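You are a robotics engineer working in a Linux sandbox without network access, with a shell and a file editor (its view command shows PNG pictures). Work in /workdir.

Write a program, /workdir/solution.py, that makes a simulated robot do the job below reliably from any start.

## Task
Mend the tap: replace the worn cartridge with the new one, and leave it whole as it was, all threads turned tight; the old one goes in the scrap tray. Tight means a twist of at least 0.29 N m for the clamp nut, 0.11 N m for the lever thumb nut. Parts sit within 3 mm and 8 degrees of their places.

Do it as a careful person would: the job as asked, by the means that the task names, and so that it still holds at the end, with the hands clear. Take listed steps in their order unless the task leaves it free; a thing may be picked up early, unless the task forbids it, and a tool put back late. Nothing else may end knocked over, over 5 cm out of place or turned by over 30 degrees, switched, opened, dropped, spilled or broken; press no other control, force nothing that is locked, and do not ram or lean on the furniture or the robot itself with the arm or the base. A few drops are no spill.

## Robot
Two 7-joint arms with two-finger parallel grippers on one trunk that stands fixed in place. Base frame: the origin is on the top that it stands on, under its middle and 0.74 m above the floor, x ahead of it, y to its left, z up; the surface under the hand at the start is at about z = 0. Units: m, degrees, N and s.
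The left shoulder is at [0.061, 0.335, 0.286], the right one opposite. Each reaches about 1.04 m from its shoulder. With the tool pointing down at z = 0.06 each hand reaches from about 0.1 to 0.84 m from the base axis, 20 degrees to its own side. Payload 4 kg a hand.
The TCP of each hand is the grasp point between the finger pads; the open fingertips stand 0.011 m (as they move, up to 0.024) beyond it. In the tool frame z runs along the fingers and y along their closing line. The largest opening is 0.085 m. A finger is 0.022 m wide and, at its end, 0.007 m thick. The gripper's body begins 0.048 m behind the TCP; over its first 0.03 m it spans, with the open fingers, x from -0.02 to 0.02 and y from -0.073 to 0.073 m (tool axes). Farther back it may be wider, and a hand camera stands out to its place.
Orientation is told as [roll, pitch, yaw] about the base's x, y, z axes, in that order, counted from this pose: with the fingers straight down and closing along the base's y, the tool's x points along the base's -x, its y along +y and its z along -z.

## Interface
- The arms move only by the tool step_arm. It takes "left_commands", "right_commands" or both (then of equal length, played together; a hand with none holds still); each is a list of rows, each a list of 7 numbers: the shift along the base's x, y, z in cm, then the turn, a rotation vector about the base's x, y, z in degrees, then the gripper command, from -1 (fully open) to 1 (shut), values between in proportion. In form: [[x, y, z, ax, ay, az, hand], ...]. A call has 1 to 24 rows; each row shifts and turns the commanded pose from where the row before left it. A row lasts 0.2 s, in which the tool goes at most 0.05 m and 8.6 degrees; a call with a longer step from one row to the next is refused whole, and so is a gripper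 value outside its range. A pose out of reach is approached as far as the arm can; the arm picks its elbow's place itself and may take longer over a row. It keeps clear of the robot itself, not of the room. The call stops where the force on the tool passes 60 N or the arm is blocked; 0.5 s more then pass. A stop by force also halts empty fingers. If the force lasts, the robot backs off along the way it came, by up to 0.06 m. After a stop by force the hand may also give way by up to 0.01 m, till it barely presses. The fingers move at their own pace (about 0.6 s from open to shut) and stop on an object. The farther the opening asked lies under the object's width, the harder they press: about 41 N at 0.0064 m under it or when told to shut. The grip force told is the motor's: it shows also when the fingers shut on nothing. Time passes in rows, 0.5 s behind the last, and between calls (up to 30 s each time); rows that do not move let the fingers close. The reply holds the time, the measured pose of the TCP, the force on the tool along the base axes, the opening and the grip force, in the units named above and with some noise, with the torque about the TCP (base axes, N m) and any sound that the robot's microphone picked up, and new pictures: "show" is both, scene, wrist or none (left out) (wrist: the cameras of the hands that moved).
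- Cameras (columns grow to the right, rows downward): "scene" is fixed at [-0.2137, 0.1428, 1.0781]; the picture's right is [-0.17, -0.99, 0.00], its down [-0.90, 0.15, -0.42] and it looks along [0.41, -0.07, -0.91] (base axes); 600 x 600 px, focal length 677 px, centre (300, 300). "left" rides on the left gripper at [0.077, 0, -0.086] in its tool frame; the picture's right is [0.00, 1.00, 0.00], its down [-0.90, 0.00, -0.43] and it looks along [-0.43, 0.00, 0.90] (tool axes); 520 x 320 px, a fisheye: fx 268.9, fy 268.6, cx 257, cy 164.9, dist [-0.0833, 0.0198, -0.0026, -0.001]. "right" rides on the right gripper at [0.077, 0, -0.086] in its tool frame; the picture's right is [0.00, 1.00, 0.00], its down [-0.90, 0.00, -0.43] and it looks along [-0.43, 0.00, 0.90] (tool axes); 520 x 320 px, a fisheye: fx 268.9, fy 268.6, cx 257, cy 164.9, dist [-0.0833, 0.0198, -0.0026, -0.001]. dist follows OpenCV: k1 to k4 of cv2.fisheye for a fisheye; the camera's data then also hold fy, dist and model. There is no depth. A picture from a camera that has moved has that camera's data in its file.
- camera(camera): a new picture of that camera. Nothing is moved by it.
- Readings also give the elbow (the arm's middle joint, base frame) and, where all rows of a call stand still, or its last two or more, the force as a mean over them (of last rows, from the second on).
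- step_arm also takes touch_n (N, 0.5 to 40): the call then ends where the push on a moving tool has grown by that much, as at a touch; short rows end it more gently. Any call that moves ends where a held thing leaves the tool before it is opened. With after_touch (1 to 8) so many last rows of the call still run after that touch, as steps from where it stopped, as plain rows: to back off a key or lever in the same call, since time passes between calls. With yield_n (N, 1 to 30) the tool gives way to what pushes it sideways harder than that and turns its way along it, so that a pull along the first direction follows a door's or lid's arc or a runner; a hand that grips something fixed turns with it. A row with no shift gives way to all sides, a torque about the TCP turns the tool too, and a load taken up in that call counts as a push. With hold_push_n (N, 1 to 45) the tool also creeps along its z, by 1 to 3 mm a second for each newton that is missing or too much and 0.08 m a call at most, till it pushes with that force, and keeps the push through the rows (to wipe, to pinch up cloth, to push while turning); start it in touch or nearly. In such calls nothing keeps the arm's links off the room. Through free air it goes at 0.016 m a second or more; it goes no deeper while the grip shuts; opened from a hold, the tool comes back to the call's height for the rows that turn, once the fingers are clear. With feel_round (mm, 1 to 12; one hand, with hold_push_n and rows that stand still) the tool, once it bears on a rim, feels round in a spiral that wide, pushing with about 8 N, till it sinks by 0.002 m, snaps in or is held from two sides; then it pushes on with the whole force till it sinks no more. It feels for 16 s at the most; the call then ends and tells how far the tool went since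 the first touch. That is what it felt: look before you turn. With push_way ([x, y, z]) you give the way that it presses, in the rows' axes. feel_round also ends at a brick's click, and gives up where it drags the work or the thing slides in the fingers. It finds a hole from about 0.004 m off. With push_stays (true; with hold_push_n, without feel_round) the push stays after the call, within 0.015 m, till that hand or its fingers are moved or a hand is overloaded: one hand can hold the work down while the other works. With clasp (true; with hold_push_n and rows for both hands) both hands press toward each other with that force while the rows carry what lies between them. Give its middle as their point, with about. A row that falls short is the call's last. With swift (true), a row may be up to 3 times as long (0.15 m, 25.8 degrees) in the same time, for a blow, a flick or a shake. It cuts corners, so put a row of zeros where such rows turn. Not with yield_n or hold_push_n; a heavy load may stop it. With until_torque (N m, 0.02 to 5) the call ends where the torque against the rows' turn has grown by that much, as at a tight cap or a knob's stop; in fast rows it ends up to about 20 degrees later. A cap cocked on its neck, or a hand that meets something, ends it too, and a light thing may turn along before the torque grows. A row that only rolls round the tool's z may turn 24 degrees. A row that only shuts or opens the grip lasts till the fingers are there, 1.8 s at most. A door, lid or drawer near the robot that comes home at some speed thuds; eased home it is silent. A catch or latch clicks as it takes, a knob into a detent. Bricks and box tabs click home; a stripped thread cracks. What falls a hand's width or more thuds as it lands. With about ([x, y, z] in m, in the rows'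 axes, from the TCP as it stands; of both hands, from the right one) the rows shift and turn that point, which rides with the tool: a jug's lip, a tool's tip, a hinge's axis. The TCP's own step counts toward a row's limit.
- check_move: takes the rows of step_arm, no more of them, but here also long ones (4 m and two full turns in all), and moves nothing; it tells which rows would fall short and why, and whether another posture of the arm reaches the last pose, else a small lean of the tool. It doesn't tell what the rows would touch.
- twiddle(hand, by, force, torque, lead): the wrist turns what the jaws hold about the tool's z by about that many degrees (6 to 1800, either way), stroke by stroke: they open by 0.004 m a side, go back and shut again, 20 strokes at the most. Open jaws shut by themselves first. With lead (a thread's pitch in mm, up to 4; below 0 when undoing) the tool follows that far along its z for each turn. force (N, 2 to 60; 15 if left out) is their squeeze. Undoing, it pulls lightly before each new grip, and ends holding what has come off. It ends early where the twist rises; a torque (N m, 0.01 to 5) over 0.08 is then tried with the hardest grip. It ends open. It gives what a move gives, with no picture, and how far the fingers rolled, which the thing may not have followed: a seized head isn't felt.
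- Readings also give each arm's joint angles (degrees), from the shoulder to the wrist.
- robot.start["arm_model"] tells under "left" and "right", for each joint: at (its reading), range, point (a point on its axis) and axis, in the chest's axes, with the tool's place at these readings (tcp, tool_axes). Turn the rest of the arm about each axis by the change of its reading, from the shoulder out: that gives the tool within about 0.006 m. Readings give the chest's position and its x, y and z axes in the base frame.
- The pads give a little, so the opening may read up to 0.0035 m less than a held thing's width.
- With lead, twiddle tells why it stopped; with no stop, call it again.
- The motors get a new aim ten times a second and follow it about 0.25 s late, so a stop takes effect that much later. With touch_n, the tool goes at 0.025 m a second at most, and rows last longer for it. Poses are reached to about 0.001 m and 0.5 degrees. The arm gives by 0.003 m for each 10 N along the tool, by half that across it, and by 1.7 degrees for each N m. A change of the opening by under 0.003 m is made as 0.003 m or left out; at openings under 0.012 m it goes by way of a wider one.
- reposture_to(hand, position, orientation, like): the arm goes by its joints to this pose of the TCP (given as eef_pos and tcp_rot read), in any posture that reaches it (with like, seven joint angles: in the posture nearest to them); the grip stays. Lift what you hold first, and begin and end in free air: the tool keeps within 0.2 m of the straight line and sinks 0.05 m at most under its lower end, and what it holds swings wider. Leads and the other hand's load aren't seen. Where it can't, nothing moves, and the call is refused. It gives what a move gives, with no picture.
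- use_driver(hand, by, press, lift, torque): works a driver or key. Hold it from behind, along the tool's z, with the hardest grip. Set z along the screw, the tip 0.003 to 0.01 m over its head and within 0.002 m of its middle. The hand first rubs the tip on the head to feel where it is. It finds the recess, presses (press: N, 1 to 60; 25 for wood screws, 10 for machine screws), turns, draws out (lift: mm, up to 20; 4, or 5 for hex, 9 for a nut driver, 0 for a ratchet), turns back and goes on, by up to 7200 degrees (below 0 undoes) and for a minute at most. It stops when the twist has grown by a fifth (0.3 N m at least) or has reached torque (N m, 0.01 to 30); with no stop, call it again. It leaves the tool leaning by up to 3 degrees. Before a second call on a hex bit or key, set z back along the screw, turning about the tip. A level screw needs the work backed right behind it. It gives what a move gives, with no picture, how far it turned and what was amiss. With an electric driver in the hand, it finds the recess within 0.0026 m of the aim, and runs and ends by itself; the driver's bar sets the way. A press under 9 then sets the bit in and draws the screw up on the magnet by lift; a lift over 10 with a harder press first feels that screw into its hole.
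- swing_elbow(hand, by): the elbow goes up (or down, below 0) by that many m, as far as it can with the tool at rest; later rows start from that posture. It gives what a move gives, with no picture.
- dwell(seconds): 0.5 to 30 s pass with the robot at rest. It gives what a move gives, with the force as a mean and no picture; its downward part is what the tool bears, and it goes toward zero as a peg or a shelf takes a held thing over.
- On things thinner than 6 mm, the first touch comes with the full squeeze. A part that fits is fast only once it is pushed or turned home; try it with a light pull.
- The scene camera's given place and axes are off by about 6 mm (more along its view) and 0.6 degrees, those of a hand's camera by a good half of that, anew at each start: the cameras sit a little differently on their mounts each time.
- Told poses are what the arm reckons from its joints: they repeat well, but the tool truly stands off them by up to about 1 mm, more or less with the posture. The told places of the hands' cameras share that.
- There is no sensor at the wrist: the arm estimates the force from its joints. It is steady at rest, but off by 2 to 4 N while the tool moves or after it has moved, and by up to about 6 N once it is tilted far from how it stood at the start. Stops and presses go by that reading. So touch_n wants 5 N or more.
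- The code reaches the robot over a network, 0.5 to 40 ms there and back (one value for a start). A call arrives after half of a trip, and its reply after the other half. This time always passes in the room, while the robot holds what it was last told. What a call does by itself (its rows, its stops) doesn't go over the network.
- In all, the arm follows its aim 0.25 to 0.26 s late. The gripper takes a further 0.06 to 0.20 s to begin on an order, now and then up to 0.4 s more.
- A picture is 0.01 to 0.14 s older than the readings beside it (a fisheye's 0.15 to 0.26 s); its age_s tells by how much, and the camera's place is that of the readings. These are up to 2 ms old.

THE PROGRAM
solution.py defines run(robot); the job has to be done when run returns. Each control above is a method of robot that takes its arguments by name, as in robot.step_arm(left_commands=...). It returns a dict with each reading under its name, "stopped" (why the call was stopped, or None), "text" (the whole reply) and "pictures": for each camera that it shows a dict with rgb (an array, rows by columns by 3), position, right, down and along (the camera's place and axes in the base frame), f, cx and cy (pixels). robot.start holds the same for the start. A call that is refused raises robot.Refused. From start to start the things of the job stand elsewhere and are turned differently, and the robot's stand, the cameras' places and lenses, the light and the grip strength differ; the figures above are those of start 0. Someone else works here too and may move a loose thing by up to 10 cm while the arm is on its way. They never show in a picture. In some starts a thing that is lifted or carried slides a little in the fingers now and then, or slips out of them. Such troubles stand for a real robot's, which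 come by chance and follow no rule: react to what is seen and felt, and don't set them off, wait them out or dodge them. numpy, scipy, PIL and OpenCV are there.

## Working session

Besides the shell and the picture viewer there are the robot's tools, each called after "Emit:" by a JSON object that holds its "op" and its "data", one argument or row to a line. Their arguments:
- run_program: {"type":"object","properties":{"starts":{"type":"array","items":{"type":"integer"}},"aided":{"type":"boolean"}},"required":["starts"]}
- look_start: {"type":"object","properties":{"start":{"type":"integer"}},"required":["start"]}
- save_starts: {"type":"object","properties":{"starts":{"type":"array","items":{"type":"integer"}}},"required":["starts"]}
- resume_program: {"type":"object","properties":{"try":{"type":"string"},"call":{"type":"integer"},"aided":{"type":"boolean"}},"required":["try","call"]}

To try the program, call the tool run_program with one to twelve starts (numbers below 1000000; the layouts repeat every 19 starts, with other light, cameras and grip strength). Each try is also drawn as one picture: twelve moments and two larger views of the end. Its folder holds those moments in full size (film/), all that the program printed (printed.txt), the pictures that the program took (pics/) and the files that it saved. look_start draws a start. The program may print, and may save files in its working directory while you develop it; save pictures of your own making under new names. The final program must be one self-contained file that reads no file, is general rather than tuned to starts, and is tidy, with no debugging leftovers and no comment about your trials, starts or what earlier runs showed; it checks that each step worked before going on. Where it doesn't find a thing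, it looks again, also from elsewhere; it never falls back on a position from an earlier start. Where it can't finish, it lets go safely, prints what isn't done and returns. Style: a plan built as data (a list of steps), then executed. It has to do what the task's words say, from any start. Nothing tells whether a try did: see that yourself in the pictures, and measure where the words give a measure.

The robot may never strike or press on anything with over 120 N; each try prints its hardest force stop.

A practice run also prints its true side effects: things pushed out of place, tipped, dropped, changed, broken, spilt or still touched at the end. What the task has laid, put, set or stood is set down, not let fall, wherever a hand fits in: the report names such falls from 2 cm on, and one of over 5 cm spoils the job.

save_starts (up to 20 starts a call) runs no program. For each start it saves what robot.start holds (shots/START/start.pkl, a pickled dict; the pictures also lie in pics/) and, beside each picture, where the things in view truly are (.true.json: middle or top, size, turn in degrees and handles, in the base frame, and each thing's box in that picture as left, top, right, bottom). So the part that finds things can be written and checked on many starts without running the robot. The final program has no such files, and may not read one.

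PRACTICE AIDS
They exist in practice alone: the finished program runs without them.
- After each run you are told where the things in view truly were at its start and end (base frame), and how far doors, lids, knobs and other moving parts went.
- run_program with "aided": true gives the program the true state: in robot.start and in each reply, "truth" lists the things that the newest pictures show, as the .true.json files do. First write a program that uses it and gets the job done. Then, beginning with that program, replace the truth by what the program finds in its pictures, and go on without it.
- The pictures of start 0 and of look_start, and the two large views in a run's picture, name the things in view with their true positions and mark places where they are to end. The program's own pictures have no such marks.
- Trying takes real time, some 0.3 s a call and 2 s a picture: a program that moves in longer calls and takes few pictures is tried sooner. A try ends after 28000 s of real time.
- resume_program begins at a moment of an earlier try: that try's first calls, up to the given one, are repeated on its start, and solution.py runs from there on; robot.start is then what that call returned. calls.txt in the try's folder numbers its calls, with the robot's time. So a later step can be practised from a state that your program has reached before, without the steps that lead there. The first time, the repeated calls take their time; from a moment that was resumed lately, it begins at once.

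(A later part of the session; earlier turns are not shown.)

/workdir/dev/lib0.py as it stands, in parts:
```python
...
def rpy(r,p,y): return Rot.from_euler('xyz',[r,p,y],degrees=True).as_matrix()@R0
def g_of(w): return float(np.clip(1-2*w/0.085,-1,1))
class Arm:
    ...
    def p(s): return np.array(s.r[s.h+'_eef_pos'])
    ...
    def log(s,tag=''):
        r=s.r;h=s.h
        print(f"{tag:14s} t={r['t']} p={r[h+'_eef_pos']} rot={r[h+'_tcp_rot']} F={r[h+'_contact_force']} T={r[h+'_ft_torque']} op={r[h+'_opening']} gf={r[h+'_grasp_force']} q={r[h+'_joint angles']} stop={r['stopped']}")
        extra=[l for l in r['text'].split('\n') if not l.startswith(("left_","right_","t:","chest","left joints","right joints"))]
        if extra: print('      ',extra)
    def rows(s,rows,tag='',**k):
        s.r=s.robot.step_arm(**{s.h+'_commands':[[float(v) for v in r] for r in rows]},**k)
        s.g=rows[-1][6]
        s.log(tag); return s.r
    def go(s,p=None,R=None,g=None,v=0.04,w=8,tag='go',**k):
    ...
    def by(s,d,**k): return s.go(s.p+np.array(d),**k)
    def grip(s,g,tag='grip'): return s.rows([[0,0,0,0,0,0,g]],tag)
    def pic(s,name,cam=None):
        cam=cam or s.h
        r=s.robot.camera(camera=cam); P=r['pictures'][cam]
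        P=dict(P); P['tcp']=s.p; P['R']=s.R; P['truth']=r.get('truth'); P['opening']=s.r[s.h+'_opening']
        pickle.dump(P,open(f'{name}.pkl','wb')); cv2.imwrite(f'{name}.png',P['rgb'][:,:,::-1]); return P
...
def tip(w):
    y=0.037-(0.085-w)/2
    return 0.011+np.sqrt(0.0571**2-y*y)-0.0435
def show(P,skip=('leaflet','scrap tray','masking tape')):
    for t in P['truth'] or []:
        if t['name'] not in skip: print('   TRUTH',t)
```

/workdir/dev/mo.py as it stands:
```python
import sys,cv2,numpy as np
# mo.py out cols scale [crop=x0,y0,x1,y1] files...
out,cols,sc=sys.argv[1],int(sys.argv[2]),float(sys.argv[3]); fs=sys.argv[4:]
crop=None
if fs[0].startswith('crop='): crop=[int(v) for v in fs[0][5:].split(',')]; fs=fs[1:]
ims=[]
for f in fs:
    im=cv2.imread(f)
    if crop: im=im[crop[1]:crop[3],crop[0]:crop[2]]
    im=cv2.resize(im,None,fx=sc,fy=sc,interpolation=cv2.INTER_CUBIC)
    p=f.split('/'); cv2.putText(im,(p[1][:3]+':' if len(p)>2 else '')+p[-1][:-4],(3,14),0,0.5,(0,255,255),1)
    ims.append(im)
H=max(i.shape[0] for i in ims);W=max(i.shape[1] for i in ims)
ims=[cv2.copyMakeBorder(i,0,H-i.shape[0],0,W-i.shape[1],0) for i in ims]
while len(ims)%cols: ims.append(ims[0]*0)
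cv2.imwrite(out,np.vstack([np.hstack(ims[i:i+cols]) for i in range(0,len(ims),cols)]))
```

View /workdir/dev/a.png

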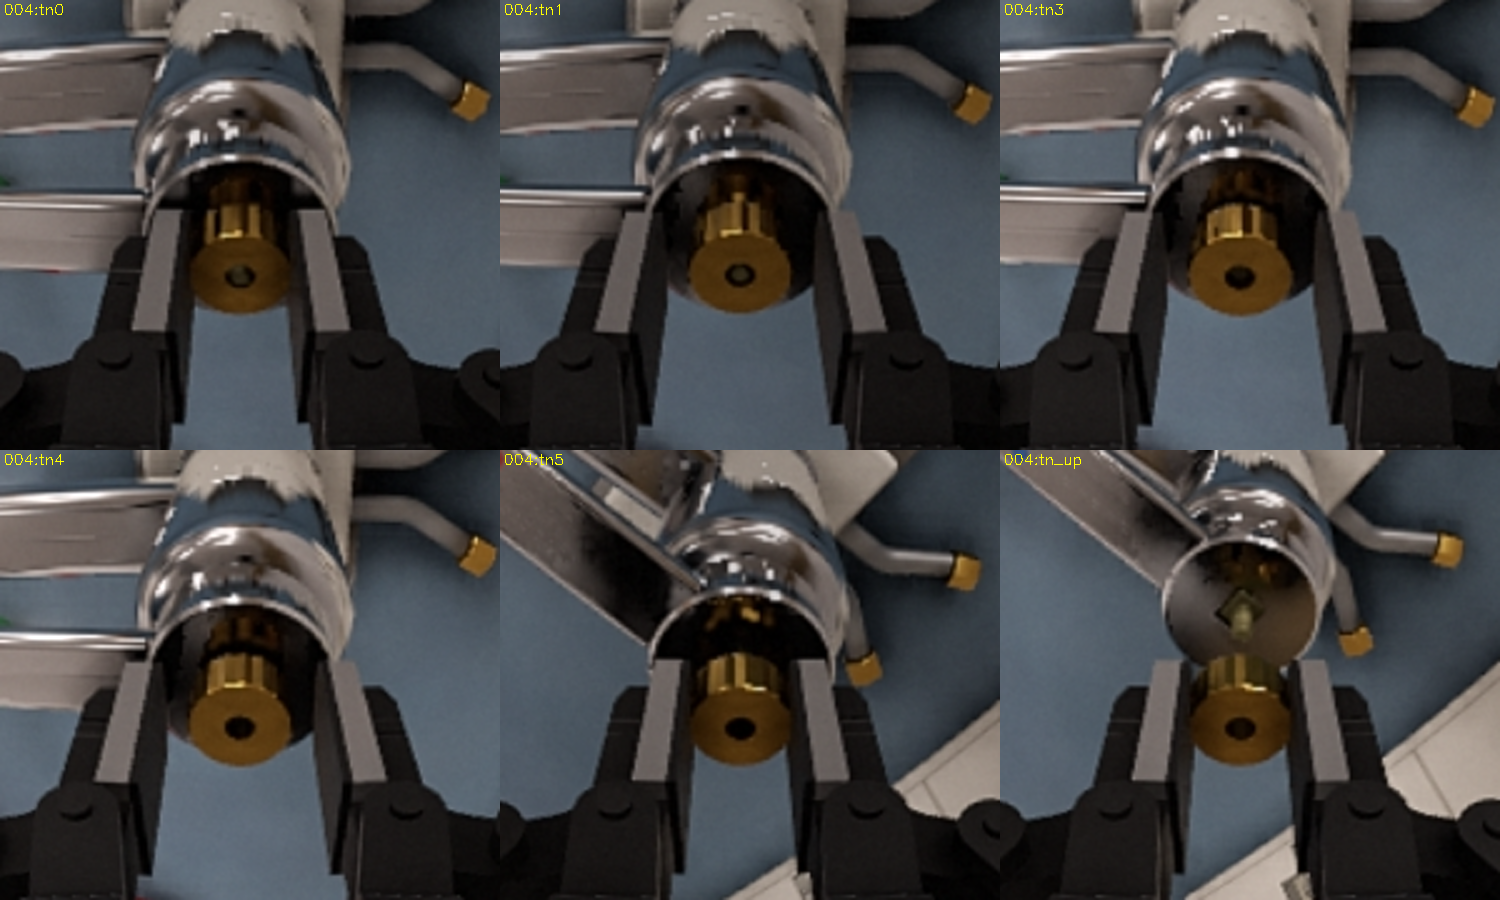

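```bash
cd /workdir; cat >> dev/lib0.py <<'E'
def put(a,x,y,zlow,w,R=None,name=None):
    R=a.R if R is None else R
    a.go((a.p[0],a.p[1],0.26),a.R,v=0.03); a.go((x,y,0.26),R); a.go((x,y,zlow+0.008),R)
    a.by((0,0,-0.02),touch_n=5,tag='touch'); a.grip(g_of(min(0.085,w+0.015))); a.by((0,0,0.05))
    if name: P=a.pic(name); show(P)
    a.go((x,y,0.26),R)
E
cat dev/lib0.py > solution.py; cat >> solution.py <<'E'
def run(robot):
    a=Arm(robot,'left')
    X,Y=0.325,0.23
    D=rpy(0,0,-90)
    put(a,X+0.0,Y+0.15,0.026,0.02,D)
    a.go((X,Y,0.26),rpy(0,0,0),g=g_of(0.06))
    a.go((X,Y,0.21),rpy(0,0,0)); a.pic('lever0')
    a.go((X,Y,0.157+tip(0.04)),rpy(0,0,0))
    a.grip(1); a.pic('lever1')
    for i in range(4): a.by((0,0,0.003),v=0.001)
    a.by((0,0,0.03)); show(a.pic('lever2'))
    put(a,X+0.0,Y-0.15,0.026,0.04,rpy(0,0,0),'lever3')
    a.go((X,Y,0.26),D,g=-1)
    a.go((X,Y,0.21),D); a.pic('dome0')
    a.go((X,Y,0.125+tip(0.055)+0.02),D); a.pic('dome1')
    a.go((X,Y,0.125+tip(0.055)),D)
    a.grip(1); a.pic('dome2')
    for i in range(5): a.by((0,0,0.003),v=0.001)
    show(a.pic('dome3'))
E
```

```text
(no output)
```

Emit:
{"op": "resume_program", "data": {
  "try": "runs/004_start10",
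  "call": 39,
  "aided": true
}}

```text
start 10: the program ran to its end; ended at 247 s after 41 calls; force stops 0; side effects: wr tap dome is still touched; picture: runs/005_start10/film.png
truly, at the start (base frame, m): new cartridge middle [0.194, 0.137, 0.044], turned -50.0 degrees; tap lever middle [0.295, 0.23, 0.163], turned -90.0 degrees; tap dome middle [0.325, 0.23, 0.131], turned -90.0 degrees; lever cap middle [0.325, 0.23, 0.181], turned -90.0 degrees; scrap tray top [0.196, -0.109, 0.004], turned -120.0 degrees; leaflet middle [0.605, 0.162, 0.133], turned -92.0 degrees; scrap tray middle [0.196, -0.109, 0.018], turned -120.0 degrees
truly, at the end (base frame, m): new cartridge middle [0.194, 0.137, 0.044], turned -50.0 degrees; tap lever middle [0.332, 0.093, 0.009], turned 80.0 degrees; clamp nut middle [0.325, 0.23, 0.127], turned -90.0 degrees; tap dome middle [0.326, 0.23, 0.147], turned -90.0 degrees; lever thumb nut middle [0.326, 0.38, 0.006], turned 85.0 degrees; lever cap middle [0.376, 0.381, 0.009], turned -90.0 degrees; worn cartridge middle [0.325, 0.23, 0.139], turned -90.0 degrees; scrap tray top [0.196, -0.109, 0.004], turned -120.0 degrees; leaflet middle [0.605, 0.162, 0.133], turned -92.0 degrees; scrap tray middle [0.196, -0.109, 0.018], turned -120.0 degrees
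0 q=[-99.9, -32.1, -92.1, 125.7, -37.8, 59.2, -61.2] stop=None
go             t=238.2 p=[0.3256, 0.2302, 0.1453] rot=[0.0, -0.2, -90.3] F=[-1.5, 0.0, 1.0] T=[-0.36, -0.2, -0.13] op=0.0853 gf=0.0 q=[-103.9, -33.2, -96.4, 127.7, -41.3, 56.1, -57.3] stop=None
grip           t=239.9 p=[0.3252, 0.2301, 0.1454] rot=[0.0, -0.2, -90.3] F=[-0.4, 0.3, 1.5] T=[-0.31, -0.16, -0.17] op=0.0548 gf=49.8 q=[-104.0, -32.7, -96.9, 127.7, -40.8, 55.7, -57.9] stop=None
go             t=241.2 p=[0.3252, 0.2301, 0.1454] rot=[0.0, -0.2, -90.3] F=[1.6, 0.4, -8.4] T=[-0.33, -0.2, -0.16] op=0.0548 gf=49.2 q=[-103.9, -32.7, -96.8, 127.7, -40.8, 55.7, -57.9] stop=None
go             t=242.6 p=[0.3252, 0.2301, 0.1454] rot=[0.0, -0.2, -90.3] F=[3.6, 0.2, -18.1] T=[-0.33, -0.21, -0.18] op=0.0548 gf=49.5 q=[-103.9, -32.8, -96.8, 127.7, -40.8, 55.7, -57.9] stop=None
go             t=243.9 p=[0.326, 0.2301, 0.1548] rot=[-0.1, -0.2, -90.3] F=[-1.0, 0.1, -1.3] T=[-0.24, -0.14, -0.03] op=0.0548 gf=49.6 q=[-102.6, -32.1, -95.2, 126.7, -39.4, 57.2, -59.2] stop=None
       ['heard: pop']
go             t=245.2 p=[0.3258, 0.2304, 0.1579] rot=[0.0, -0.2, -90.3] F=[0.5, 1.6, -1.4] T=[-0.46, 0.15, 0.05] op=0.0548 gf=49.6 q=[-102.0, -31.9, -94.5, 126.4, -38.9, 57.7, -59.6] stop=None
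go             t=246.5 p=[0.3257, 0.2304, 0.1609] rot=[-0.1, -0.2, -90.3] F=[-0.4, -1.1, -0.2] T=[-0.09, -0.26, -0.01] op=0.0548 gf=50.0 q=[-101.6, -31.7, -94.0, 126.1, -38.4, 58.1, -60.0] stop=None
   TRUTH {'name': 'new cartridge', 'centre': [0.194, 0.137, 0.044], 'size': [0.042, 0.035, 0.088], 'yaw': -50.0, 'tilt': 0, 'foot_top_z': [0.0, 0.089]}
   TRUTH {'name': 'tap lever', 'centre': [0.332, 0.093, 0.009], 'size': [0.04, 0.1, 0.018], 'yaw': 80.0, 'tilt': 0, 'foot_top_z': [0.0, 0.018]}
   TRUTH {'name': 'clamp nut', 'centre': [0.325, 0.23, 0.127], 'size': [0.05, 0.05, 0.016], 'yaw': -90.0, 'tilt': 0, 'foot_top_z': [0.119, 0.135]}
   TRUTH {'name': 'tap dome', 'centre': [0.326, 0.23, 0.147], 'size': [0.055, 0.055, 0.038], 'yaw': -90.0, 'tilt': 0, 'foot_top_z': [0.128, 0.166]}
   TRUTH {'name': 'lever thumb nut', 'centre': [0.326, 0.38, 0.006], 'size': [0.02, 0.02, 0.011], 'yaw': 85.0, 'tilt': 0, 'foot_top_z': [0.0, 0.011]}
   TRUTH {'name': 'lever cap', 'centre': [0.376, 0.381, 0.009], 'size': [0.037, 0.037, 0.017], 'yaw': -90.0, 'tilt': 0, 'foot_top_z': [0.0, 0.017]}
   TRUTH {'name': 'worn cartridge', 'centre': [0.325, 0.23, 0.139], 'size': [0.042, 0.035, 0.088], 'yaw': -90.0, 'tilt': 0, 'foot_top_z': [0.095, 0.184]}
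```

```bash
cd /workdir; r=$(ls -d runs/* | tail -1); grep -v "^{" $r/printed.txt | cut -c1-150 | grep -v "new cart\|lever cap"; tail -1 $r/calls.txt;  python3 dev/mo.py dev/a.png 3 1.8 crop=110,60,410,300 $r/lever?.png $r/dome?.png
```

```text
go             t=198.3 p=[0.3251, 0.2302, 0.2604] rot=[-0.9, 1.2, -49.2] F=[-0.1, 0.0, -0.6] T=[-0.13, -0.09, -0.05] op=0.02 gf=49.6 q=[22.8, 1.1, 2.7
go             t=200.2 p=[0.3258, 0.3797, 0.2594] rot=[-0.3, 0.0, -89.9] F=[0.9, -1.0, 0.1] T=[-0.13, -0.13, 0.08] op=0.02 gf=49.6 q=[8.3, -2.1, 18.5,
go             t=202.7 p=[0.3257, 0.3802, 0.0345] rot=[0.1, 0.0, -89.9] F=[-0.5, 0.5, 0.6] T=[-0.09, -0.36, 0.22] op=0.02 gf=49.8 q=[-3.9, 29.5, 9.3, 
touch          t=204.0 p=[0.3256, 0.3802, 0.0253] rot=[0.1, 0.0, -89.9] F=[-0.7, 0.0, 0.6] T=[-0.23, -0.18, 0.19] op=0.02 gf=49.5 q=[-5.3, 31.4, 7.5, 
       ["stopped in row 1 (left hand): the force on the tool changed by as much as was asked; the commanded pose now lies on the row's line, as far al
grip           t=204.9 p=[0.3256, 0.3802, 0.0252] rot=[0.1, 0.0, -89.9] F=[-0.6, 0.1, 0.5] T=[-0.25, -0.17, 0.19] op=0.0357 gf=0.1 q=[-5.4, 31.4, 7.4,
go             t=205.8 p=[0.3248, 0.3803, 0.0762] rot=[0.2, -0.1, -89.9] F=[0.3, 2.2, 0.3] T=[-0.31, -0.06, 0.14] op=0.0357 gf=0.0 q=[2.9, 21.6, 17.8,
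go             t=207.3 p=[0.3247, 0.38, 0.2594] rot=[0.1, 0.0, -90.4] F=[-0.6, -0.1, 0.2] T=[-0.16, 0.06, 0.07] op=0.0357 gf=0.0 q=[14.3, -2.8, 24.3, 
go             t=214.8 p=[0.3247, 0.2297, 0.2591] rot=[-0.3, 0.2, 0.2] F=[-0.2, 0.3, 0.1] T=[-0.19, 0.08, 0.03] op=0.0609 gf=0.1 q=[-95.8, -43.8, -65.
go             t=215.9 p=[0.3247, 0.2306, 0.2099] rot=[0.2, 0.0, 0.1] F=[-2.1, 0.5, 0.8] T=[-0.26, -0.33, 0.02] op=0.0609 gf=0.0 q=[-98.2, -46.7, -70.
go             t=216.7 p=[0.3251, 0.2302, 0.1799] rot=[0.2, 0.1, 0.1] F=[0.4, -0.8, 0.0] T=[-0.17, -0.03, -0.12] op=0.0609 gf=0.0 q=[-100.4, -48.5, -7
grip           t=218.3 p=[0.3255, 0.2299, 0.1795] rot=[0.2, 0.0, 0.0] F=[-1.0, 0.8, -0.1] T=[-0.23, -0.37, 0.22] op=0.04 gf=49.3 q=[-100.4, -48.5, -75
go             t=219.6 p=[0.3254, 0.23, 0.1827] rot=[0.1, 0.0, 0.0] F=[-0.6, 0.1, -2.2] T=[-0.18, -0.17, 0.16] op=0.04 gf=49.9 q=[-100.1, -48.4, -74.5
go             t=221.0 p=[0.3256, 0.2299, 0.186] rot=[0.2, 0.0, 0.1] F=[-2.0, 0.6, -2.1] T=[-0.34, -0.34, 0.02] op=0.04 gf=49.5 q=[-99.9, -48.2, -74.1
go             t=222.3 p=[0.3257, 0.2302, 0.1897] rot=[0.2, 0.0, 0.0] F=[-0.8, 0.0, -1.8] T=[-0.09, -0.09, -0.01] op=0.04 gf=49.3 q=[-99.7, -47.9, -73
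go             t=223.6 p=[0.3253, 0.2295, 0.1927] rot=[0.1, 0.0, 0.1] F=[-0.5, -0.3, -1.8] T=[-0.23, -0.01, 0.03] op=0.04 gf=49.9 q=[-99.4, -47.8, -73
go             t=224.3 p=[0.3255, 0.2298, 0.223] rot=[0.1, 0.0, 0.0] F=[0.3, 0.7, -3.0] T=[-0.19, -0.1, 0.02] op=0.04 gf=49.9 q=[-97.5, -46.1, -69.5, 
   TRUTH {'name': 'tap lever', 'centre': [0.295, 0.23, 0.206], 'size': [0.04, 0.1, 0.018], 'yaw': -90.0, 'tilt': 2, 'foot_top_z': [0.195, 0.216]}
   TRUTH {'name': 'tap dome', 'centre': [0.325, 0.23, 0.131], 'size': [0.055, 0.055, 0.038], 'yaw': -90.0, 'tilt': 0, 'foot_top_z': [0.112, 0.151]}
   TRUTH {'name': 'lever thumb nut', 'centre': [0.326, 0.38, 0.006], 'size': [0.02, 0.02, 0.011], 'yaw': 85.0, 'tilt': 0, 'foot_top_z': [0.0, 0.011]}
go             t=225.4 p=[0.3253, 0.23, 0.2601] rot=[0.1, 0.0, 0.1] F=[0.8, -0.1, -1.8] T=[-0.18, 0.1, -0.08] op=0.04 gf=49.5 q=[-95.3, -43.7, -65.8, 
go             t=226.6 p=[0.3247, 0.1203, 0.2593] rot=[0.1, 0.0, -0.4] F=[0.4, 1.5, -1.3] T=[-0.42, 0.06, 0.15] op=0.04 gf=49.8 q=[-87.8, -52.2, -68.0
       ['left hand out of reach, approached as far as the arm can: row 3 (row 3: the arm would meet the other arm; short by 0.004 m and 0.0 degrees)']
go             t=227.3 p=[0.3248, 0.1205, 0.2588] rot=[0.0, 0.0, -0.4] F=[0.3, 1.3, -1.0] T=[-0.27, 0.11, 0.17] op=0.04 gf=48.9 q=[-87.8, -52.1, -68.0
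       ['left hand out of reach, approached as far as the arm can: row 1 (row 1: the arm would meet the other arm; short by 0.037 m and 0.0 degrees)']
touch          t=229.4 p=[0.3251, 0.1208, 0.2381] rot=[0.0, 0.0, -0.4] F=[-0.4, 1.0, -0.1] T=[-0.4, -0.26, 0.25] op=0.04 gf=49.8 q=[-94.2, -65.3, -58.
grip           t=230.6 p=[0.3251, 0.1208, 0.2382] rot=[0.0, 0.0, -0.4] F=[-0.6, 0.5, 1.3] T=[-0.37, -0.18, 0.32] op=0.0548 gf=0.0 q=[-94.2, -65.3, -58
       ['heard: thud']
go             t=231.6 p=[0.325, 0.1204, 0.2884] rot=[-0.1, 0.0, -0.4] F=[0.6, 0.6, -1.6] T=[-0.43, -0.02, -0.03] op=0.0548 gf=0.1 q=[-92.5, -58.5, -5
   TRUTH {'name': 'tap lever', 'centre': [0.332, 0.093, 0.009], 'size': [0.04, 0.1, 0.018], 'yaw': 80.0, 'tilt': 0, 'foot_top_z': [0.0, 0.018]}
   TRUTH {'name': 'tap dome', 'centre': [0.325, 0.23, 0.131], 'size': [0.055, 0.055, 0.038], 'yaw': -90.0, 'tilt': 0, 'foot_top_z': [0.112, 0.151]}
   TRUTH {'name': 'lever thumb nut', 'centre': [0.326, 0.38, 0.006], 'size': [0.02, 0.02, 0.011], 'yaw': 85.0, 'tilt': 0, 'foot_top_z': [0.0, 0.011]}
   TRUTH {'name': 'worn cartridge', 'centre': [0.325, 0.23, 0.139], 'size': [0.042, 0.035, 0.088], 'yaw': -90.0, 'tilt': 0, 'foot_top_z': [0.095, 0.18
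go             t=232.4 p=[0.3251, 0.1145, 0.2842] rot=[0.0, 0.0, -0.4] F=[-1.1, 1.4, 0.9] T=[-0.46, -0.43, 0.12] op=0.0548 gf=0.0 q=[-92.3, -59.3, -58
       ['left hand out of reach, approached as far as the arm can: row 1 (row 1: the arm would meet the other arm; short by 0.017 m and 0.0 degrees)']
go             t=235.3 p=[0.3245, 0.2296, 0.2602] rot=[-0.2, -0.4, -89.9] F=[0.9, 0.3, 0.5] T=[-0.42, -0.02, 0.19] op=0.0853 gf=0.1 q=[-87.2, -27.1, -
go             t=236.2 p=[0.3258, 0.2296, 0.2094] rot=[0.0, 0.3, -89.8] F=[0.3, -0.4, 1.5] T=[-0.14, -0.11, 0.07] op=0.0853 gf=0.2 q=[-93.7, -29.6, -8
go             t=237.3 p=[0.3243, 0.2302, 0.1656] rot=[0.0, 0.3, -89.7] F=[-0.4, -0.3, 0.7] T=[-0.02, -0.19, 0.14] op=0.0853 gf=0.0 q=[-99.9, -32.1, -
go             t=238.2 p=[0.3256, 0.2302, 0.1453] rot=[0.0, -0.2, -90.3] F=[-1.5, 0.0, 1.0] T=[-0.36, -0.2, -0.13] op=0.0853 gf=0.0 q=[-103.9, -33.2, 
grip           t=239.9 p=[0.3252, 0.2301, 0.1454] rot=[0.0, -0.2, -90.3] F=[-0.4, 0.3, 1.5] T=[-0.31, -0.16, -0.17] op=0.0548 gf=49.8 q=[-104.0, -32.7
go             t=241.2 p=[0.3252, 0.2301, 0.1454] rot=[0.0, -0.2, -90.3] F=[1.6, 0.4, -8.4] T=[-0.33, -0.2, -0.16] op=0.0548 gf=49.2 q=[-103.9, -32.7,
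go             t=242.6 p=[0.3252, 0.2301, 0.1454] rot=[0.0, -0.2, -90.3] F=[3.6, 0.2, -18.1] T=[-0.33, -0.21, -0.18] op=0.0548 gf=49.5 q=[-103.9, -32.
go             t=243.9 p=[0.326, 0.2301, 0.1548] rot=[-0.1, -0.2, -90.3] F=[-1.0, 0.1, -1.3] T=[-0.24, -0.14, -0.03] op=0.0548 gf=49.6 q=[-102.6, -32.
       ['heard: pop']
go             t=245.2 p=[0.3258, 0.2304, 0.1579] rot=[0.0, -0.2, -90.3] F=[0.5, 1.6, -1.4] T=[-0.46, 0.15, 0.05] op=0.0548 gf=49.6 q=[-102.0, -31.9, 
go             t=246.5 p=[0.3257, 0.2304, 0.1609] rot=[-0.1, -0.2, -90.3] F=[-0.4, -1.1, -0.2] T=[-0.09, -0.26, -0.01] op=0.0548 gf=50.0 q=[-101.6, -3
   TRUTH {'name': 'tap lever', 'centre': [0.332, 0.093, 0.009], 'size': [0.04, 0.1, 0.018], 'yaw': 80.0, 'tilt': 0, 'foot_top_z': [0.0, 0.018]}
   TRUTH {'name': 'clamp nut', 'centre': [0.325, 0.23, 0.127], 'size': [0.05, 0.05, 0.016], 'yaw': -90.0, 'tilt': 0, 'foot_top_z': [0.119, 0.135]}
   TRUTH {'name': 'tap dome', 'centre': [0.326, 0.23, 0.147], 'size': [0.055, 0.055, 0.038], 'yaw': -90.0, 'tilt': 0, 'foot_top_z': [0.128, 0.166]}
   TRUTH {'name': 'lever thumb nut', 'centre': [0.326, 0.38, 0.006], 'size': [0.02, 0.02, 0.011], 'yaw': 85.0, 'tilt': 0, 'foot_top_z': [0.0, 0.011]}
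   TRUTH {'name': 'worn cartridge', 'centre': [0.325, 0.23, 0.139], 'size': [0.042, 0.035, 0.088], 'yaw': -90.0, 'tilt': 0, 'foot_top_z': [0.095, 0.18
80 246.6 s camera
```

View /workdir/dev/a.png

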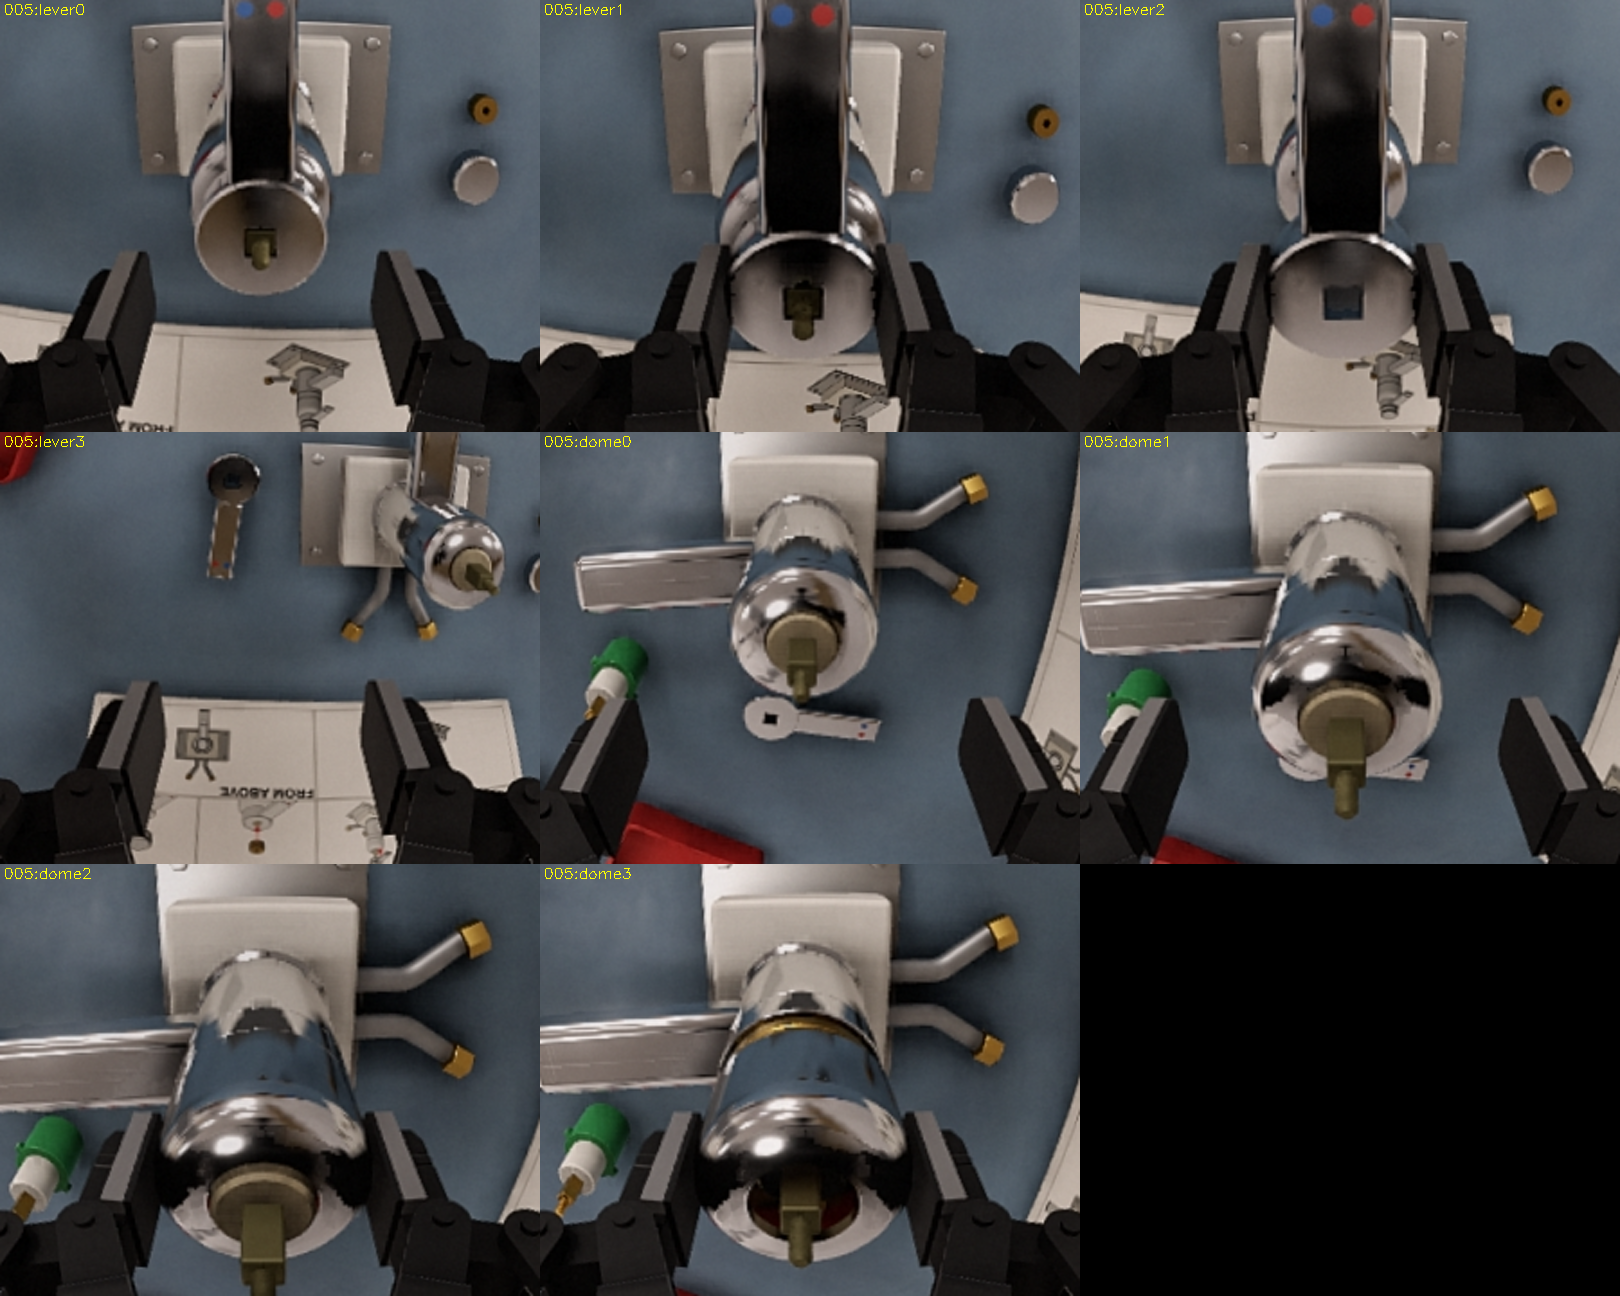

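```bash
cd /workdir; cat >> dev/lib0.py <<'E'
def only(P,*names):
    for t in P['truth'] or []:
        if any(n in t['name'] for n in names): print('   TRUTH',t)
E
sed -i 's/; show(P)$//' dev/lib0.py
cat dev/lib0.py > solution.py; cat >> solution.py <<'E'
def run(robot):
    a=Arm(robot,'left')
    X,Y=0.325,0.23
    D=rpy(0,0,-90)
    a.go((X,Y,0.23),D)
    put(a,X+0.05,Y+0.25,0.035,0.055,D,'dome4')
    a.go((X,Y,0.26),D,g=g_of(0.06))
    a.go((X,Y,0.19),D); show(a.pic('ring0'))
    a.go((X,Y,0.19),rpy(0,0,-30)); a.pic('ring1')
    a.go((X,Y,0.19),rpy(0,0,-150)); a.pic('ring2')
    a.go((X,Y,0.19),rpy(0,0,-210)); a.pic('ring3')
    a.go((X,Y,0.19),D)
    a.go((X,Y,0.165),D); a.pic('ring4')
    a.go((X,Y,0.22),D)
E
```

```text
(no output)
```

Emit:
{"op": "resume_program", "data": {
  "try": "runs/005_start10",
  "call": 80,
  "aided": true
}}

```text
start 10: the program ran to its end; ended at 275 s after 22 calls; force stops 0; side effects: none; picture: runs/006_start10/film.png
truly, at the start (base frame, m): new cartridge middle [0.194, 0.137, 0.044], turned -50.0 degrees; tap lever middle [0.295, 0.23, 0.163], turned -90.0 degrees; tap dome middle [0.325, 0.23, 0.131], turned -90.0 degrees; lever cap middle [0.325, 0.23, 0.181], turned -90.0 degrees; scrap tray top [0.196, -0.109, 0.004], turned -120.0 degrees; leaflet middle [0.605, 0.162, 0.133], turned -92.0 degrees; scrap tray middle [0.196, -0.109, 0.018], turned -120.0 degrees
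truly, at the end (base frame, m): new cartridge middle [0.194, 0.137, 0.044], turned -50.0 degrees; heat stop ring middle [0.325, 0.23, 0.14], turned -90.0 degrees; tap lever middle [0.332, 0.093, 0.009], turned 80.0 degrees; clamp nut middle [0.325, 0.23, 0.127], turned -90.0 degrees; tap dome middle [0.375, 0.479, 0.019], turned -89.0 degrees; lever thumb nut middle [0.326, 0.38, 0.006], turned 85.0 degrees; lever cap middle [0.376, 0.381, 0.009], turned -90.0 degrees; worn cartridge middle [0.325, 0.23, 0.139], turned -90.0 degrees; scrap tray top [0.196, -0.109, 0.004], turned -120.0 degrees; leaflet middle [0.605, 0.162, 0.133], turned -92.0 degrees; scrap tray middle [0.196, -0.109, 0.018], turned -120.0 degrees
] rot=[-0.2, -0.4, -89.7] F=[0.5, 1.3, 0.9] T=[-0.39, 0.06, 0.01] op=0.0609 gf=0.0 q=[-97.8, -39.1, -80.2, 123.1, -41.5, 70.9, -53.5] stop=None
   TRUTH {'name': 'new cartridge', 'centre': [0.194, 0.137, 0.044], 'size': [0.042, 0.035, 0.088], 'yaw': -50.0, 'tilt': 0, 'foot_top_z': [0.0, 0.089]}
   TRUTH {'name': 'heat stop ring', 'centre': [0.325, 0.23, 0.14], 'size': [0.034, 0.034, 0.01], 'yaw': -90.0, 'tilt': 0, 'foot_top_z': [0.135, 0.145]}
   TRUTH {'name': 'tap lever', 'centre': [0.332, 0.093, 0.009], 'size': [0.04, 0.1, 0.018], 'yaw': 80.0, 'tilt': 0, 'foot_top_z': [0.0, 0.018]}
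   TRUTH {'name': 'clamp nut', 'centre': [0.325, 0.23, 0.127], 'size': [0.05, 0.05, 0.016], 'yaw': -90.0, 'tilt': 0, 'foot_top_z': [0.119, 0.135]}
   TRUTH {'name': 'tap dome', 'centre': [0.375, 0.479, 0.019], 'size': [0.055, 0.055, 0.038], 'yaw': -89.0, 'tilt': 0, 'foot_top_z': [0.0, 0.039]}
   TRUTH {'name': 'lever thumb nut', 'centre': [0.326, 0.38, 0.006], 'size': [0.02, 0.02, 0.011], 'yaw': 85.0, 'tilt': 0, 'foot_top_z': [0.0, 0.011]}
   TRUTH {'name': 'lever cap', 'centre': [0.376, 0.381, 0.009], 'size': [0.037, 0.037, 0.017], 'yaw': -90.0, 'tilt': 0, 'foot_top_z': [0.0, 0.017]}
   TRUTH {'name': 'worn cartridge', 'centre': [0.325, 0.23, 0.139], 'size': [0.042, 0.035, 0.088], 'yaw': -90.0, 'tilt': 0, 'foot_top_z': [0.095, 0.184]}
go             t=264.1 p=[0.3257, 0.2296, 0.1907] rot=[0.4, 0.1, -30.1] F=[0.6, 0.7, 0.2] T=[-0.31, 0.17, 0.02] op=0.0609 gf=0.0 q=[-101.6, -54.1, -68.8, 122.9, -49.0, 85.5, -100.1] stop=None
go             t=267.6 p=[0.3255, 0.2294, 0.1902] rot=[-0.1, -0.2, -149.8] F=[-0.3, 0.3, 0.4] T=[-0.21, -0.25, 0.13] op=0.0609 gf=0.1 q=[-97.8, -24.5, -94.7, 122.8, -28.9, 58.8, -11.5] stop=None
go             t=269.8 p=[0.3251, 0.2298, 0.1908] rot=[0.0, 0.1, 149.8] F=[0.3, -0.4, 0.1] T=[-0.15, 0.01, -0.1] op=0.0609 gf=0.1 q=[-105.7, -14.3, -111.8, 123.1, -16.7, 52.6, 33.8] stop=None
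go             t=273.5 p=[0.3251, 0.2304, 0.1899] rot=[-0.1, -0.2, -89.8] F=[-0.4, -0.9, 0.3] T=[-0.08, -0.08, 0.24] op=0.0609 gf=0.1 q=[-97.6, -39.3, -80.1, 123.0, -41.5, 70.9, -53.6] stop=None
go             t=274.3 p=[0.3242, 0.2301, 0.1655] rot=[-0.1, 0.0, -89.9] F=[-1.3, 0.5, 0.1] T=[-0.27, -0.13, 0.19] op=0.0609 gf=0.1 q=[-100.0, -40.8, -83.9, 125.7, -44.7, 67.4, -51.2] stop=None
go             t=275.2 p=[0.3259, 0.2305, 0.2199] rot=[0.1, 0.0, -89.9] F=[-0.6, 0.7, -0.8] T=[-0.11, -0.11, -0.17] op=0.0609 gf=0.1 q=[-94.4, -37.8, -75.7, 119.6, -38.0, 74.9, -56.4] stop=None
```

```bash
cd /workdir; r=$(ls -d runs/* | tail -1); grep "ring\|reach" $r/printed.txt | cut -c1-200; tail -1 $r/calls.txt;  python3 dev/mo.py dev/a.png 3 2.5 crop=160,100,360,290 $r/dome?.png $r/ring?.png
```

```text
   TRUTH {'name': 'heat stop ring', 'centre': [0.325, 0.23, 0.14], 'size': [0.034, 0.034, 0.01], 'yaw': -90.0, 'tilt': 0, 'foot_top_z': [0.135, 0.145]}
102 275.2 s step_arm
```

View /workdir/dev/a.png

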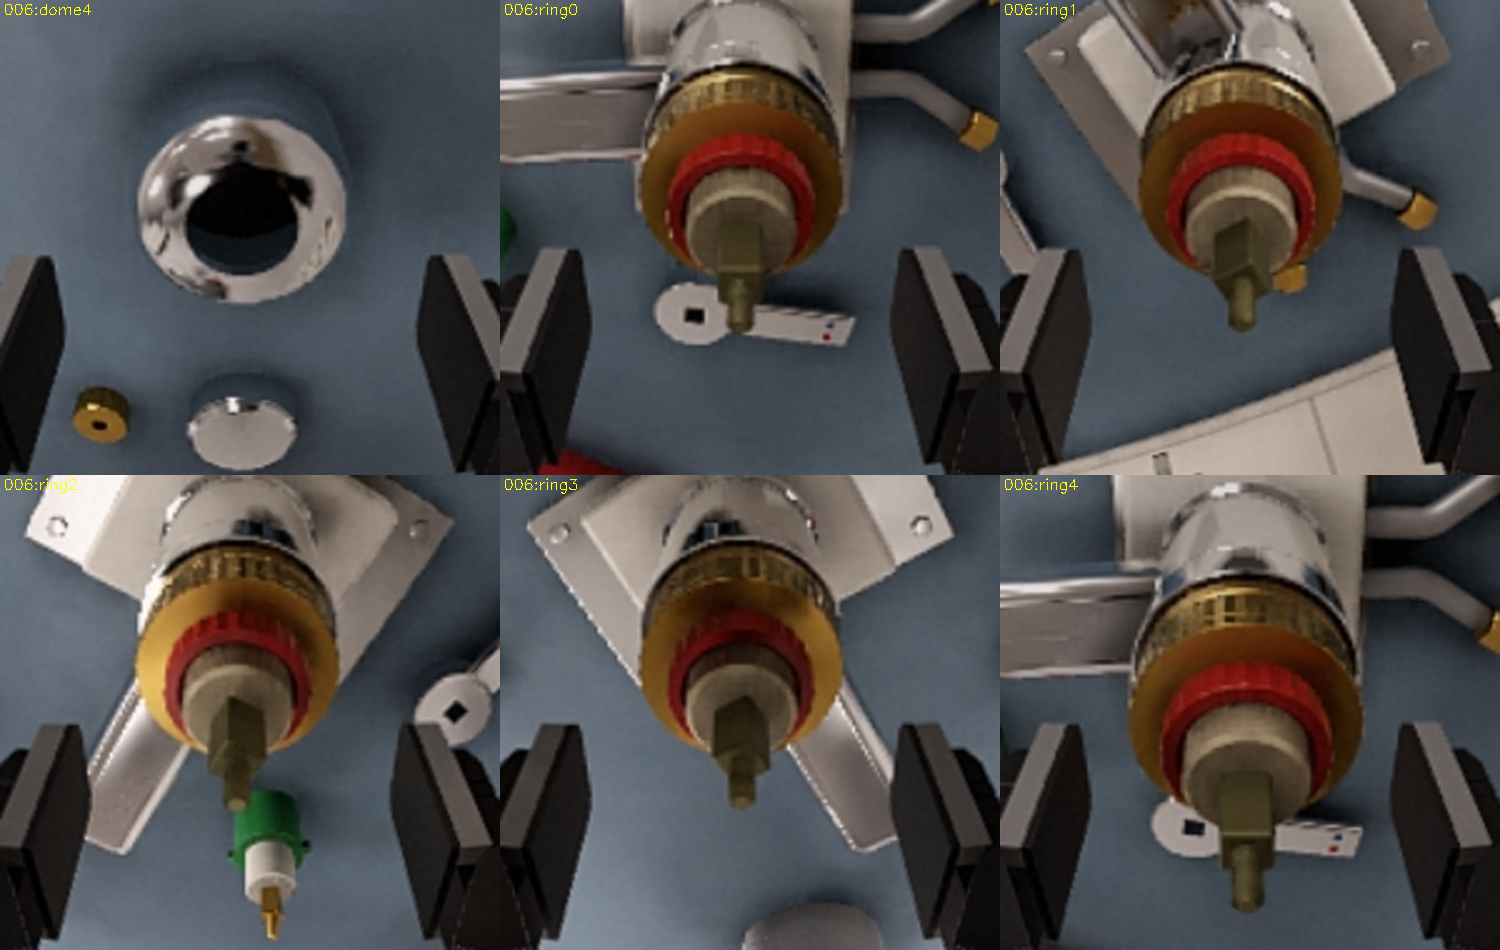

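```bash
cd /workdir; python3 - <<'E'
s=open('dev/lib0.py').read()
s=s.replace('''print(f"{tag:14s} t={r['t']} p={r[h+'_eef_pos']} rot={r[h+'_tcp_rot']} F={r[h+'_contact_force']} T={r[h+'_ft_torque']} op={r[h+'_opening']} gf={r[h+'_grasp_force']} q={r[h+'_joint angles']} stop={r['stopped']}")''',
'''f=lambda k,m=1,d=1:' '.join(f'{v*m:.{d}f}' for v in np.atleast_1d(r[h+'_'+k]))
        print(f"{tag} t{r['t']:.0f} p {f('eef_pos',1000)} r {f('tcp_rot')} F {f('contact_force')} T {f('ft_torque',1,2)} o {f('opening',1000)} g{f('grasp_force',1,0)} |q {f('joint angles',1,0)}")''').replace("print('      ',extra)","print('   ',[e[:110] for e in extra])")
open('dev/lib0.py','w').write(s)
E
cat dev/lib0.py > solution.py; cat >> solution.py <<'E'
def run(robot):
    a=Arm(robot,'left')
    X,Y=0.325,0.23
    D=rpy(0,0,-90)
    a.go((X,Y,0.137+tip(0.034)),D,g=g_of(0.05))
    a.grip(1); a.pic('ring5')
    for i in range(5): a.by((0,0,0.003),v=0.001,tag='pull')
    a.go((X,Y,0.23),D); only(a.pic('ring6'),'ring')
    put(a,X-0.0,Y+0.25,0.026,0.034,D,'ring7')
    a.go((X,Y,0.26),D,g=g_of(0.065))
    a.go((X,Y,0.18),rpy(0,0,-180)); a.pic('cn0')
    z=0.123+tip(0.05)
    a.go((X,Y,z),rpy(0,0,-180))
    for k in range(14):
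        a.grip(1)
        if k==0:
            a.pic('cn1')
            for i in range(5): a.rows([[0,0,0,0,0,2,1]],'t2')
            a.rows([[0,0,0.004,0,0,17,1]]*10,'turn')
        else: a.rows([[0,0,0.004,0,0,18,1]]*10,'turn')
        a.rows([[0,0,0.2,0,0,0,1]],'lift')
        only(a.pic(f'cn_{k:02d}'),'clamp')
        if a.r['left_contact_force'][2]>-4.0: break
        a.rows([[0,0,-0.2,0,0,0,1]],'down')
        a.grip(g_of(0.06))
        a.rows([[0,0,0,0,0,-18,a.g]]*10,'back')
E
```

```text
(no output)
```

Emit:
{"op": "resume_program", "data": {
  "try": "runs/006_start10",
  "call": 102,
  "aided": true
}}

```text
start 10: the program ran to its end; ended at 312 s after 32 calls; force stops 1, the hardest at 68 N; side effects: wr tap nut is still touched; picture: runs/007_start10/film.png
truly, at the start (base frame, m): new cartridge middle [0.194, 0.137, 0.044], turned -50.0 degrees; tap lever middle [0.295, 0.23, 0.163], turned -90.0 degrees; tap dome middle [0.325, 0.23, 0.131], turned -90.0 degrees; lever cap middle [0.325, 0.23, 0.181], turned -90.0 degrees; scrap tray top [0.196, -0.109, 0.004], turned -120.0 degrees; leaflet middle [0.605, 0.162, 0.133], turned -92.0 degrees; scrap tray middle [0.196, -0.109, 0.018], turned -120.0 degrees
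truly, at the end (base frame, m): new cartridge middle [0.194, 0.137, 0.044], turned -50.0 degrees; heat stop ring middle [0.327, 0.48, 0.005], turned -89.0 degrees; tap lever middle [0.332, 0.093, 0.009], turned 80.0 degrees; clamp nut middle [0.325, 0.23, 0.128], turned 90.0 degrees; tap dome middle [0.383, 0.48, 0.019], turned -89.0 degrees; lever thumb nut middle [0.326, 0.38, 0.006], turned 85.0 degrees; lever cap middle [0.376, 0.381, 0.009], turned -90.0 degrees; worn cartridge middle [0.325, 0.23, 0.139], turned -90.0 degrees; scrap tray top [0.196, -0.109, 0.004], turned -120.0 degrees; leaflet middle [0.605, 0.162, 0.133], turned -92.0 degrees; scrap tray middle [0.196, -0.109, 0.018], turned -120.0 degrees
the readings are from after the ']
grip t293 p 325.9 480.5 52.4 r 3.5 -0.2 -89.9 F 0.5 0.3 -0.4 T -0.38 -0.06 0.26 o 48.7 g0 |q -176 -38 -124 134 -63 38 10
    ['stops so far: 1, the hardest at 68 N']
go t294 p 324.9 480.7 102.1 r 3.6 -0.1 -89.9 F 0.0 0.4 -0.6 T -0.23 0.02 0.16 o 48.7 g0 |q -166 -34 -111 131 -51 46 0
    ['stops so far: 1, the hardest at 68 N']
go t295 p 325.4 480.3 260.0 r 0.2 -0.1 -89.9 F 0.0 0.9 -0.8 T -0.33 -0.10 -0.14 o 48.7 g0 |q -142 -24 -86 111 -26 72 -25
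    ['stops so far: 1, the hardest at 68 N']
go t298 p 325.5 230.1 259.6 r -0.3 -0.2 -89.8 F -0.8 0.2 0.4 T -0.11 -0.28 0.09 o 65.5 g0 |q -96 -43 -67 114 -39 87 -52
    ['stops so far: 1, the hardest at 68 N']
go t301 p 325.0 229.6 180.8 r -0.2 -0.1 179.7 F -0.4 -0.1 1.4 T -0.17 0.04 0.17 o 65.5 g0 |q -100 -24 -98 124 -29 56 18
    ['stops so far: 1, the hardest at 68 N']
go t302 p 324.9 229.7 143.8 r 0.1 0.2 -179.9 F -0.1 0.3 1.6 T -0.18 -0.25 0.21 o 65.5 g0 |q -107 -27 -105 128 -35 50 24
    ['stops so far: 1, the hardest at 68 N']
grip t304 p 324.9 230.2 144.0 r 0.1 0.2 -179.9 F -1.5 4.0 1.1 T -0.40 -0.29 0.36 o 49.6 g50 |q -107 -27 -105 128 -35 50 24
    ['stops so far: 1, the hardest at 68 N']
t2 t305 p 324.9 230.1 144.0 r 0.0 0.2 -178.3 F -0.6 3.4 0.3 T -0.10 -0.24 0.24 o 49.6 g50 |q -106 -27 -104 128 -36 50 23
    ['stops so far: 1, the hardest at 68 N']
t2 t306 p 324.9 230.1 144.0 r 0.0 0.2 -176.0 F -0.2 4.7 0.7 T -0.10 -0.28 0.07 o 49.6 g50 |q -106 -28 -104 128 -36 51 21
    ['stops so far: 1, the hardest at 68 N']
t2 t306 p 324.9 230.1 144.0 r 0.0 0.2 -174.2 F 0.4 3.8 0.1 T -0.27 -0.24 0.01 o 49.6 g49 |q -106 -28 -103 128 -36 51 20
    ['stops so far: 1, the hardest at 68 N']
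t2 t307 p 324.9 230.1 144.0 r -0.1 0.3 -172.0 F -0.3 3.7 -0.3 T -0.24 -0.35 0.11 o 49.6 g50 |q -105 -29 -102 128 -37 51 18
    ['stops so far: 1, the hardest at 68 N']
t2 t308 p 324.9 230.1 144.0 r 0.0 0.3 -170.2 F -0.3 4.8 0.6 T -0.53 -0.10 0.13 o 49.6 g49 |q -105 -29 -102 128 -37 52 17
    ['stops so far: 1, the hardest at 68 N']
turn t311 p 325.2 230.0 144.4 r 0.4 0.0 0.1 F 1.4 4.4 0.9 T -0.52 -0.19 0.15 o 49.6 g50 |q -107 -66 -68 128 -58 91 -120
    ['stops so far: 1, the hardest at 68 N']
lift t312 p 325.2 230.0 144.4 r 0.4 0.1 0.0 F 2.1 2.6 -3.4 T 0.40 -0.23 -0.16 o 49.6 g49 |q -107 -66 -68 128 -57 91 -120
    ['stops so far: 1, the hardest at 68 N']
   TRUTH {'name': 'clamp nut', 'centre': [0.325, 0.23, 0.128], 'size': [0.05, 0.05, 0.016], 'yaw': 90.0, 'tilt': 0, 'foot_top_z': [0.12, 0.136]}
```

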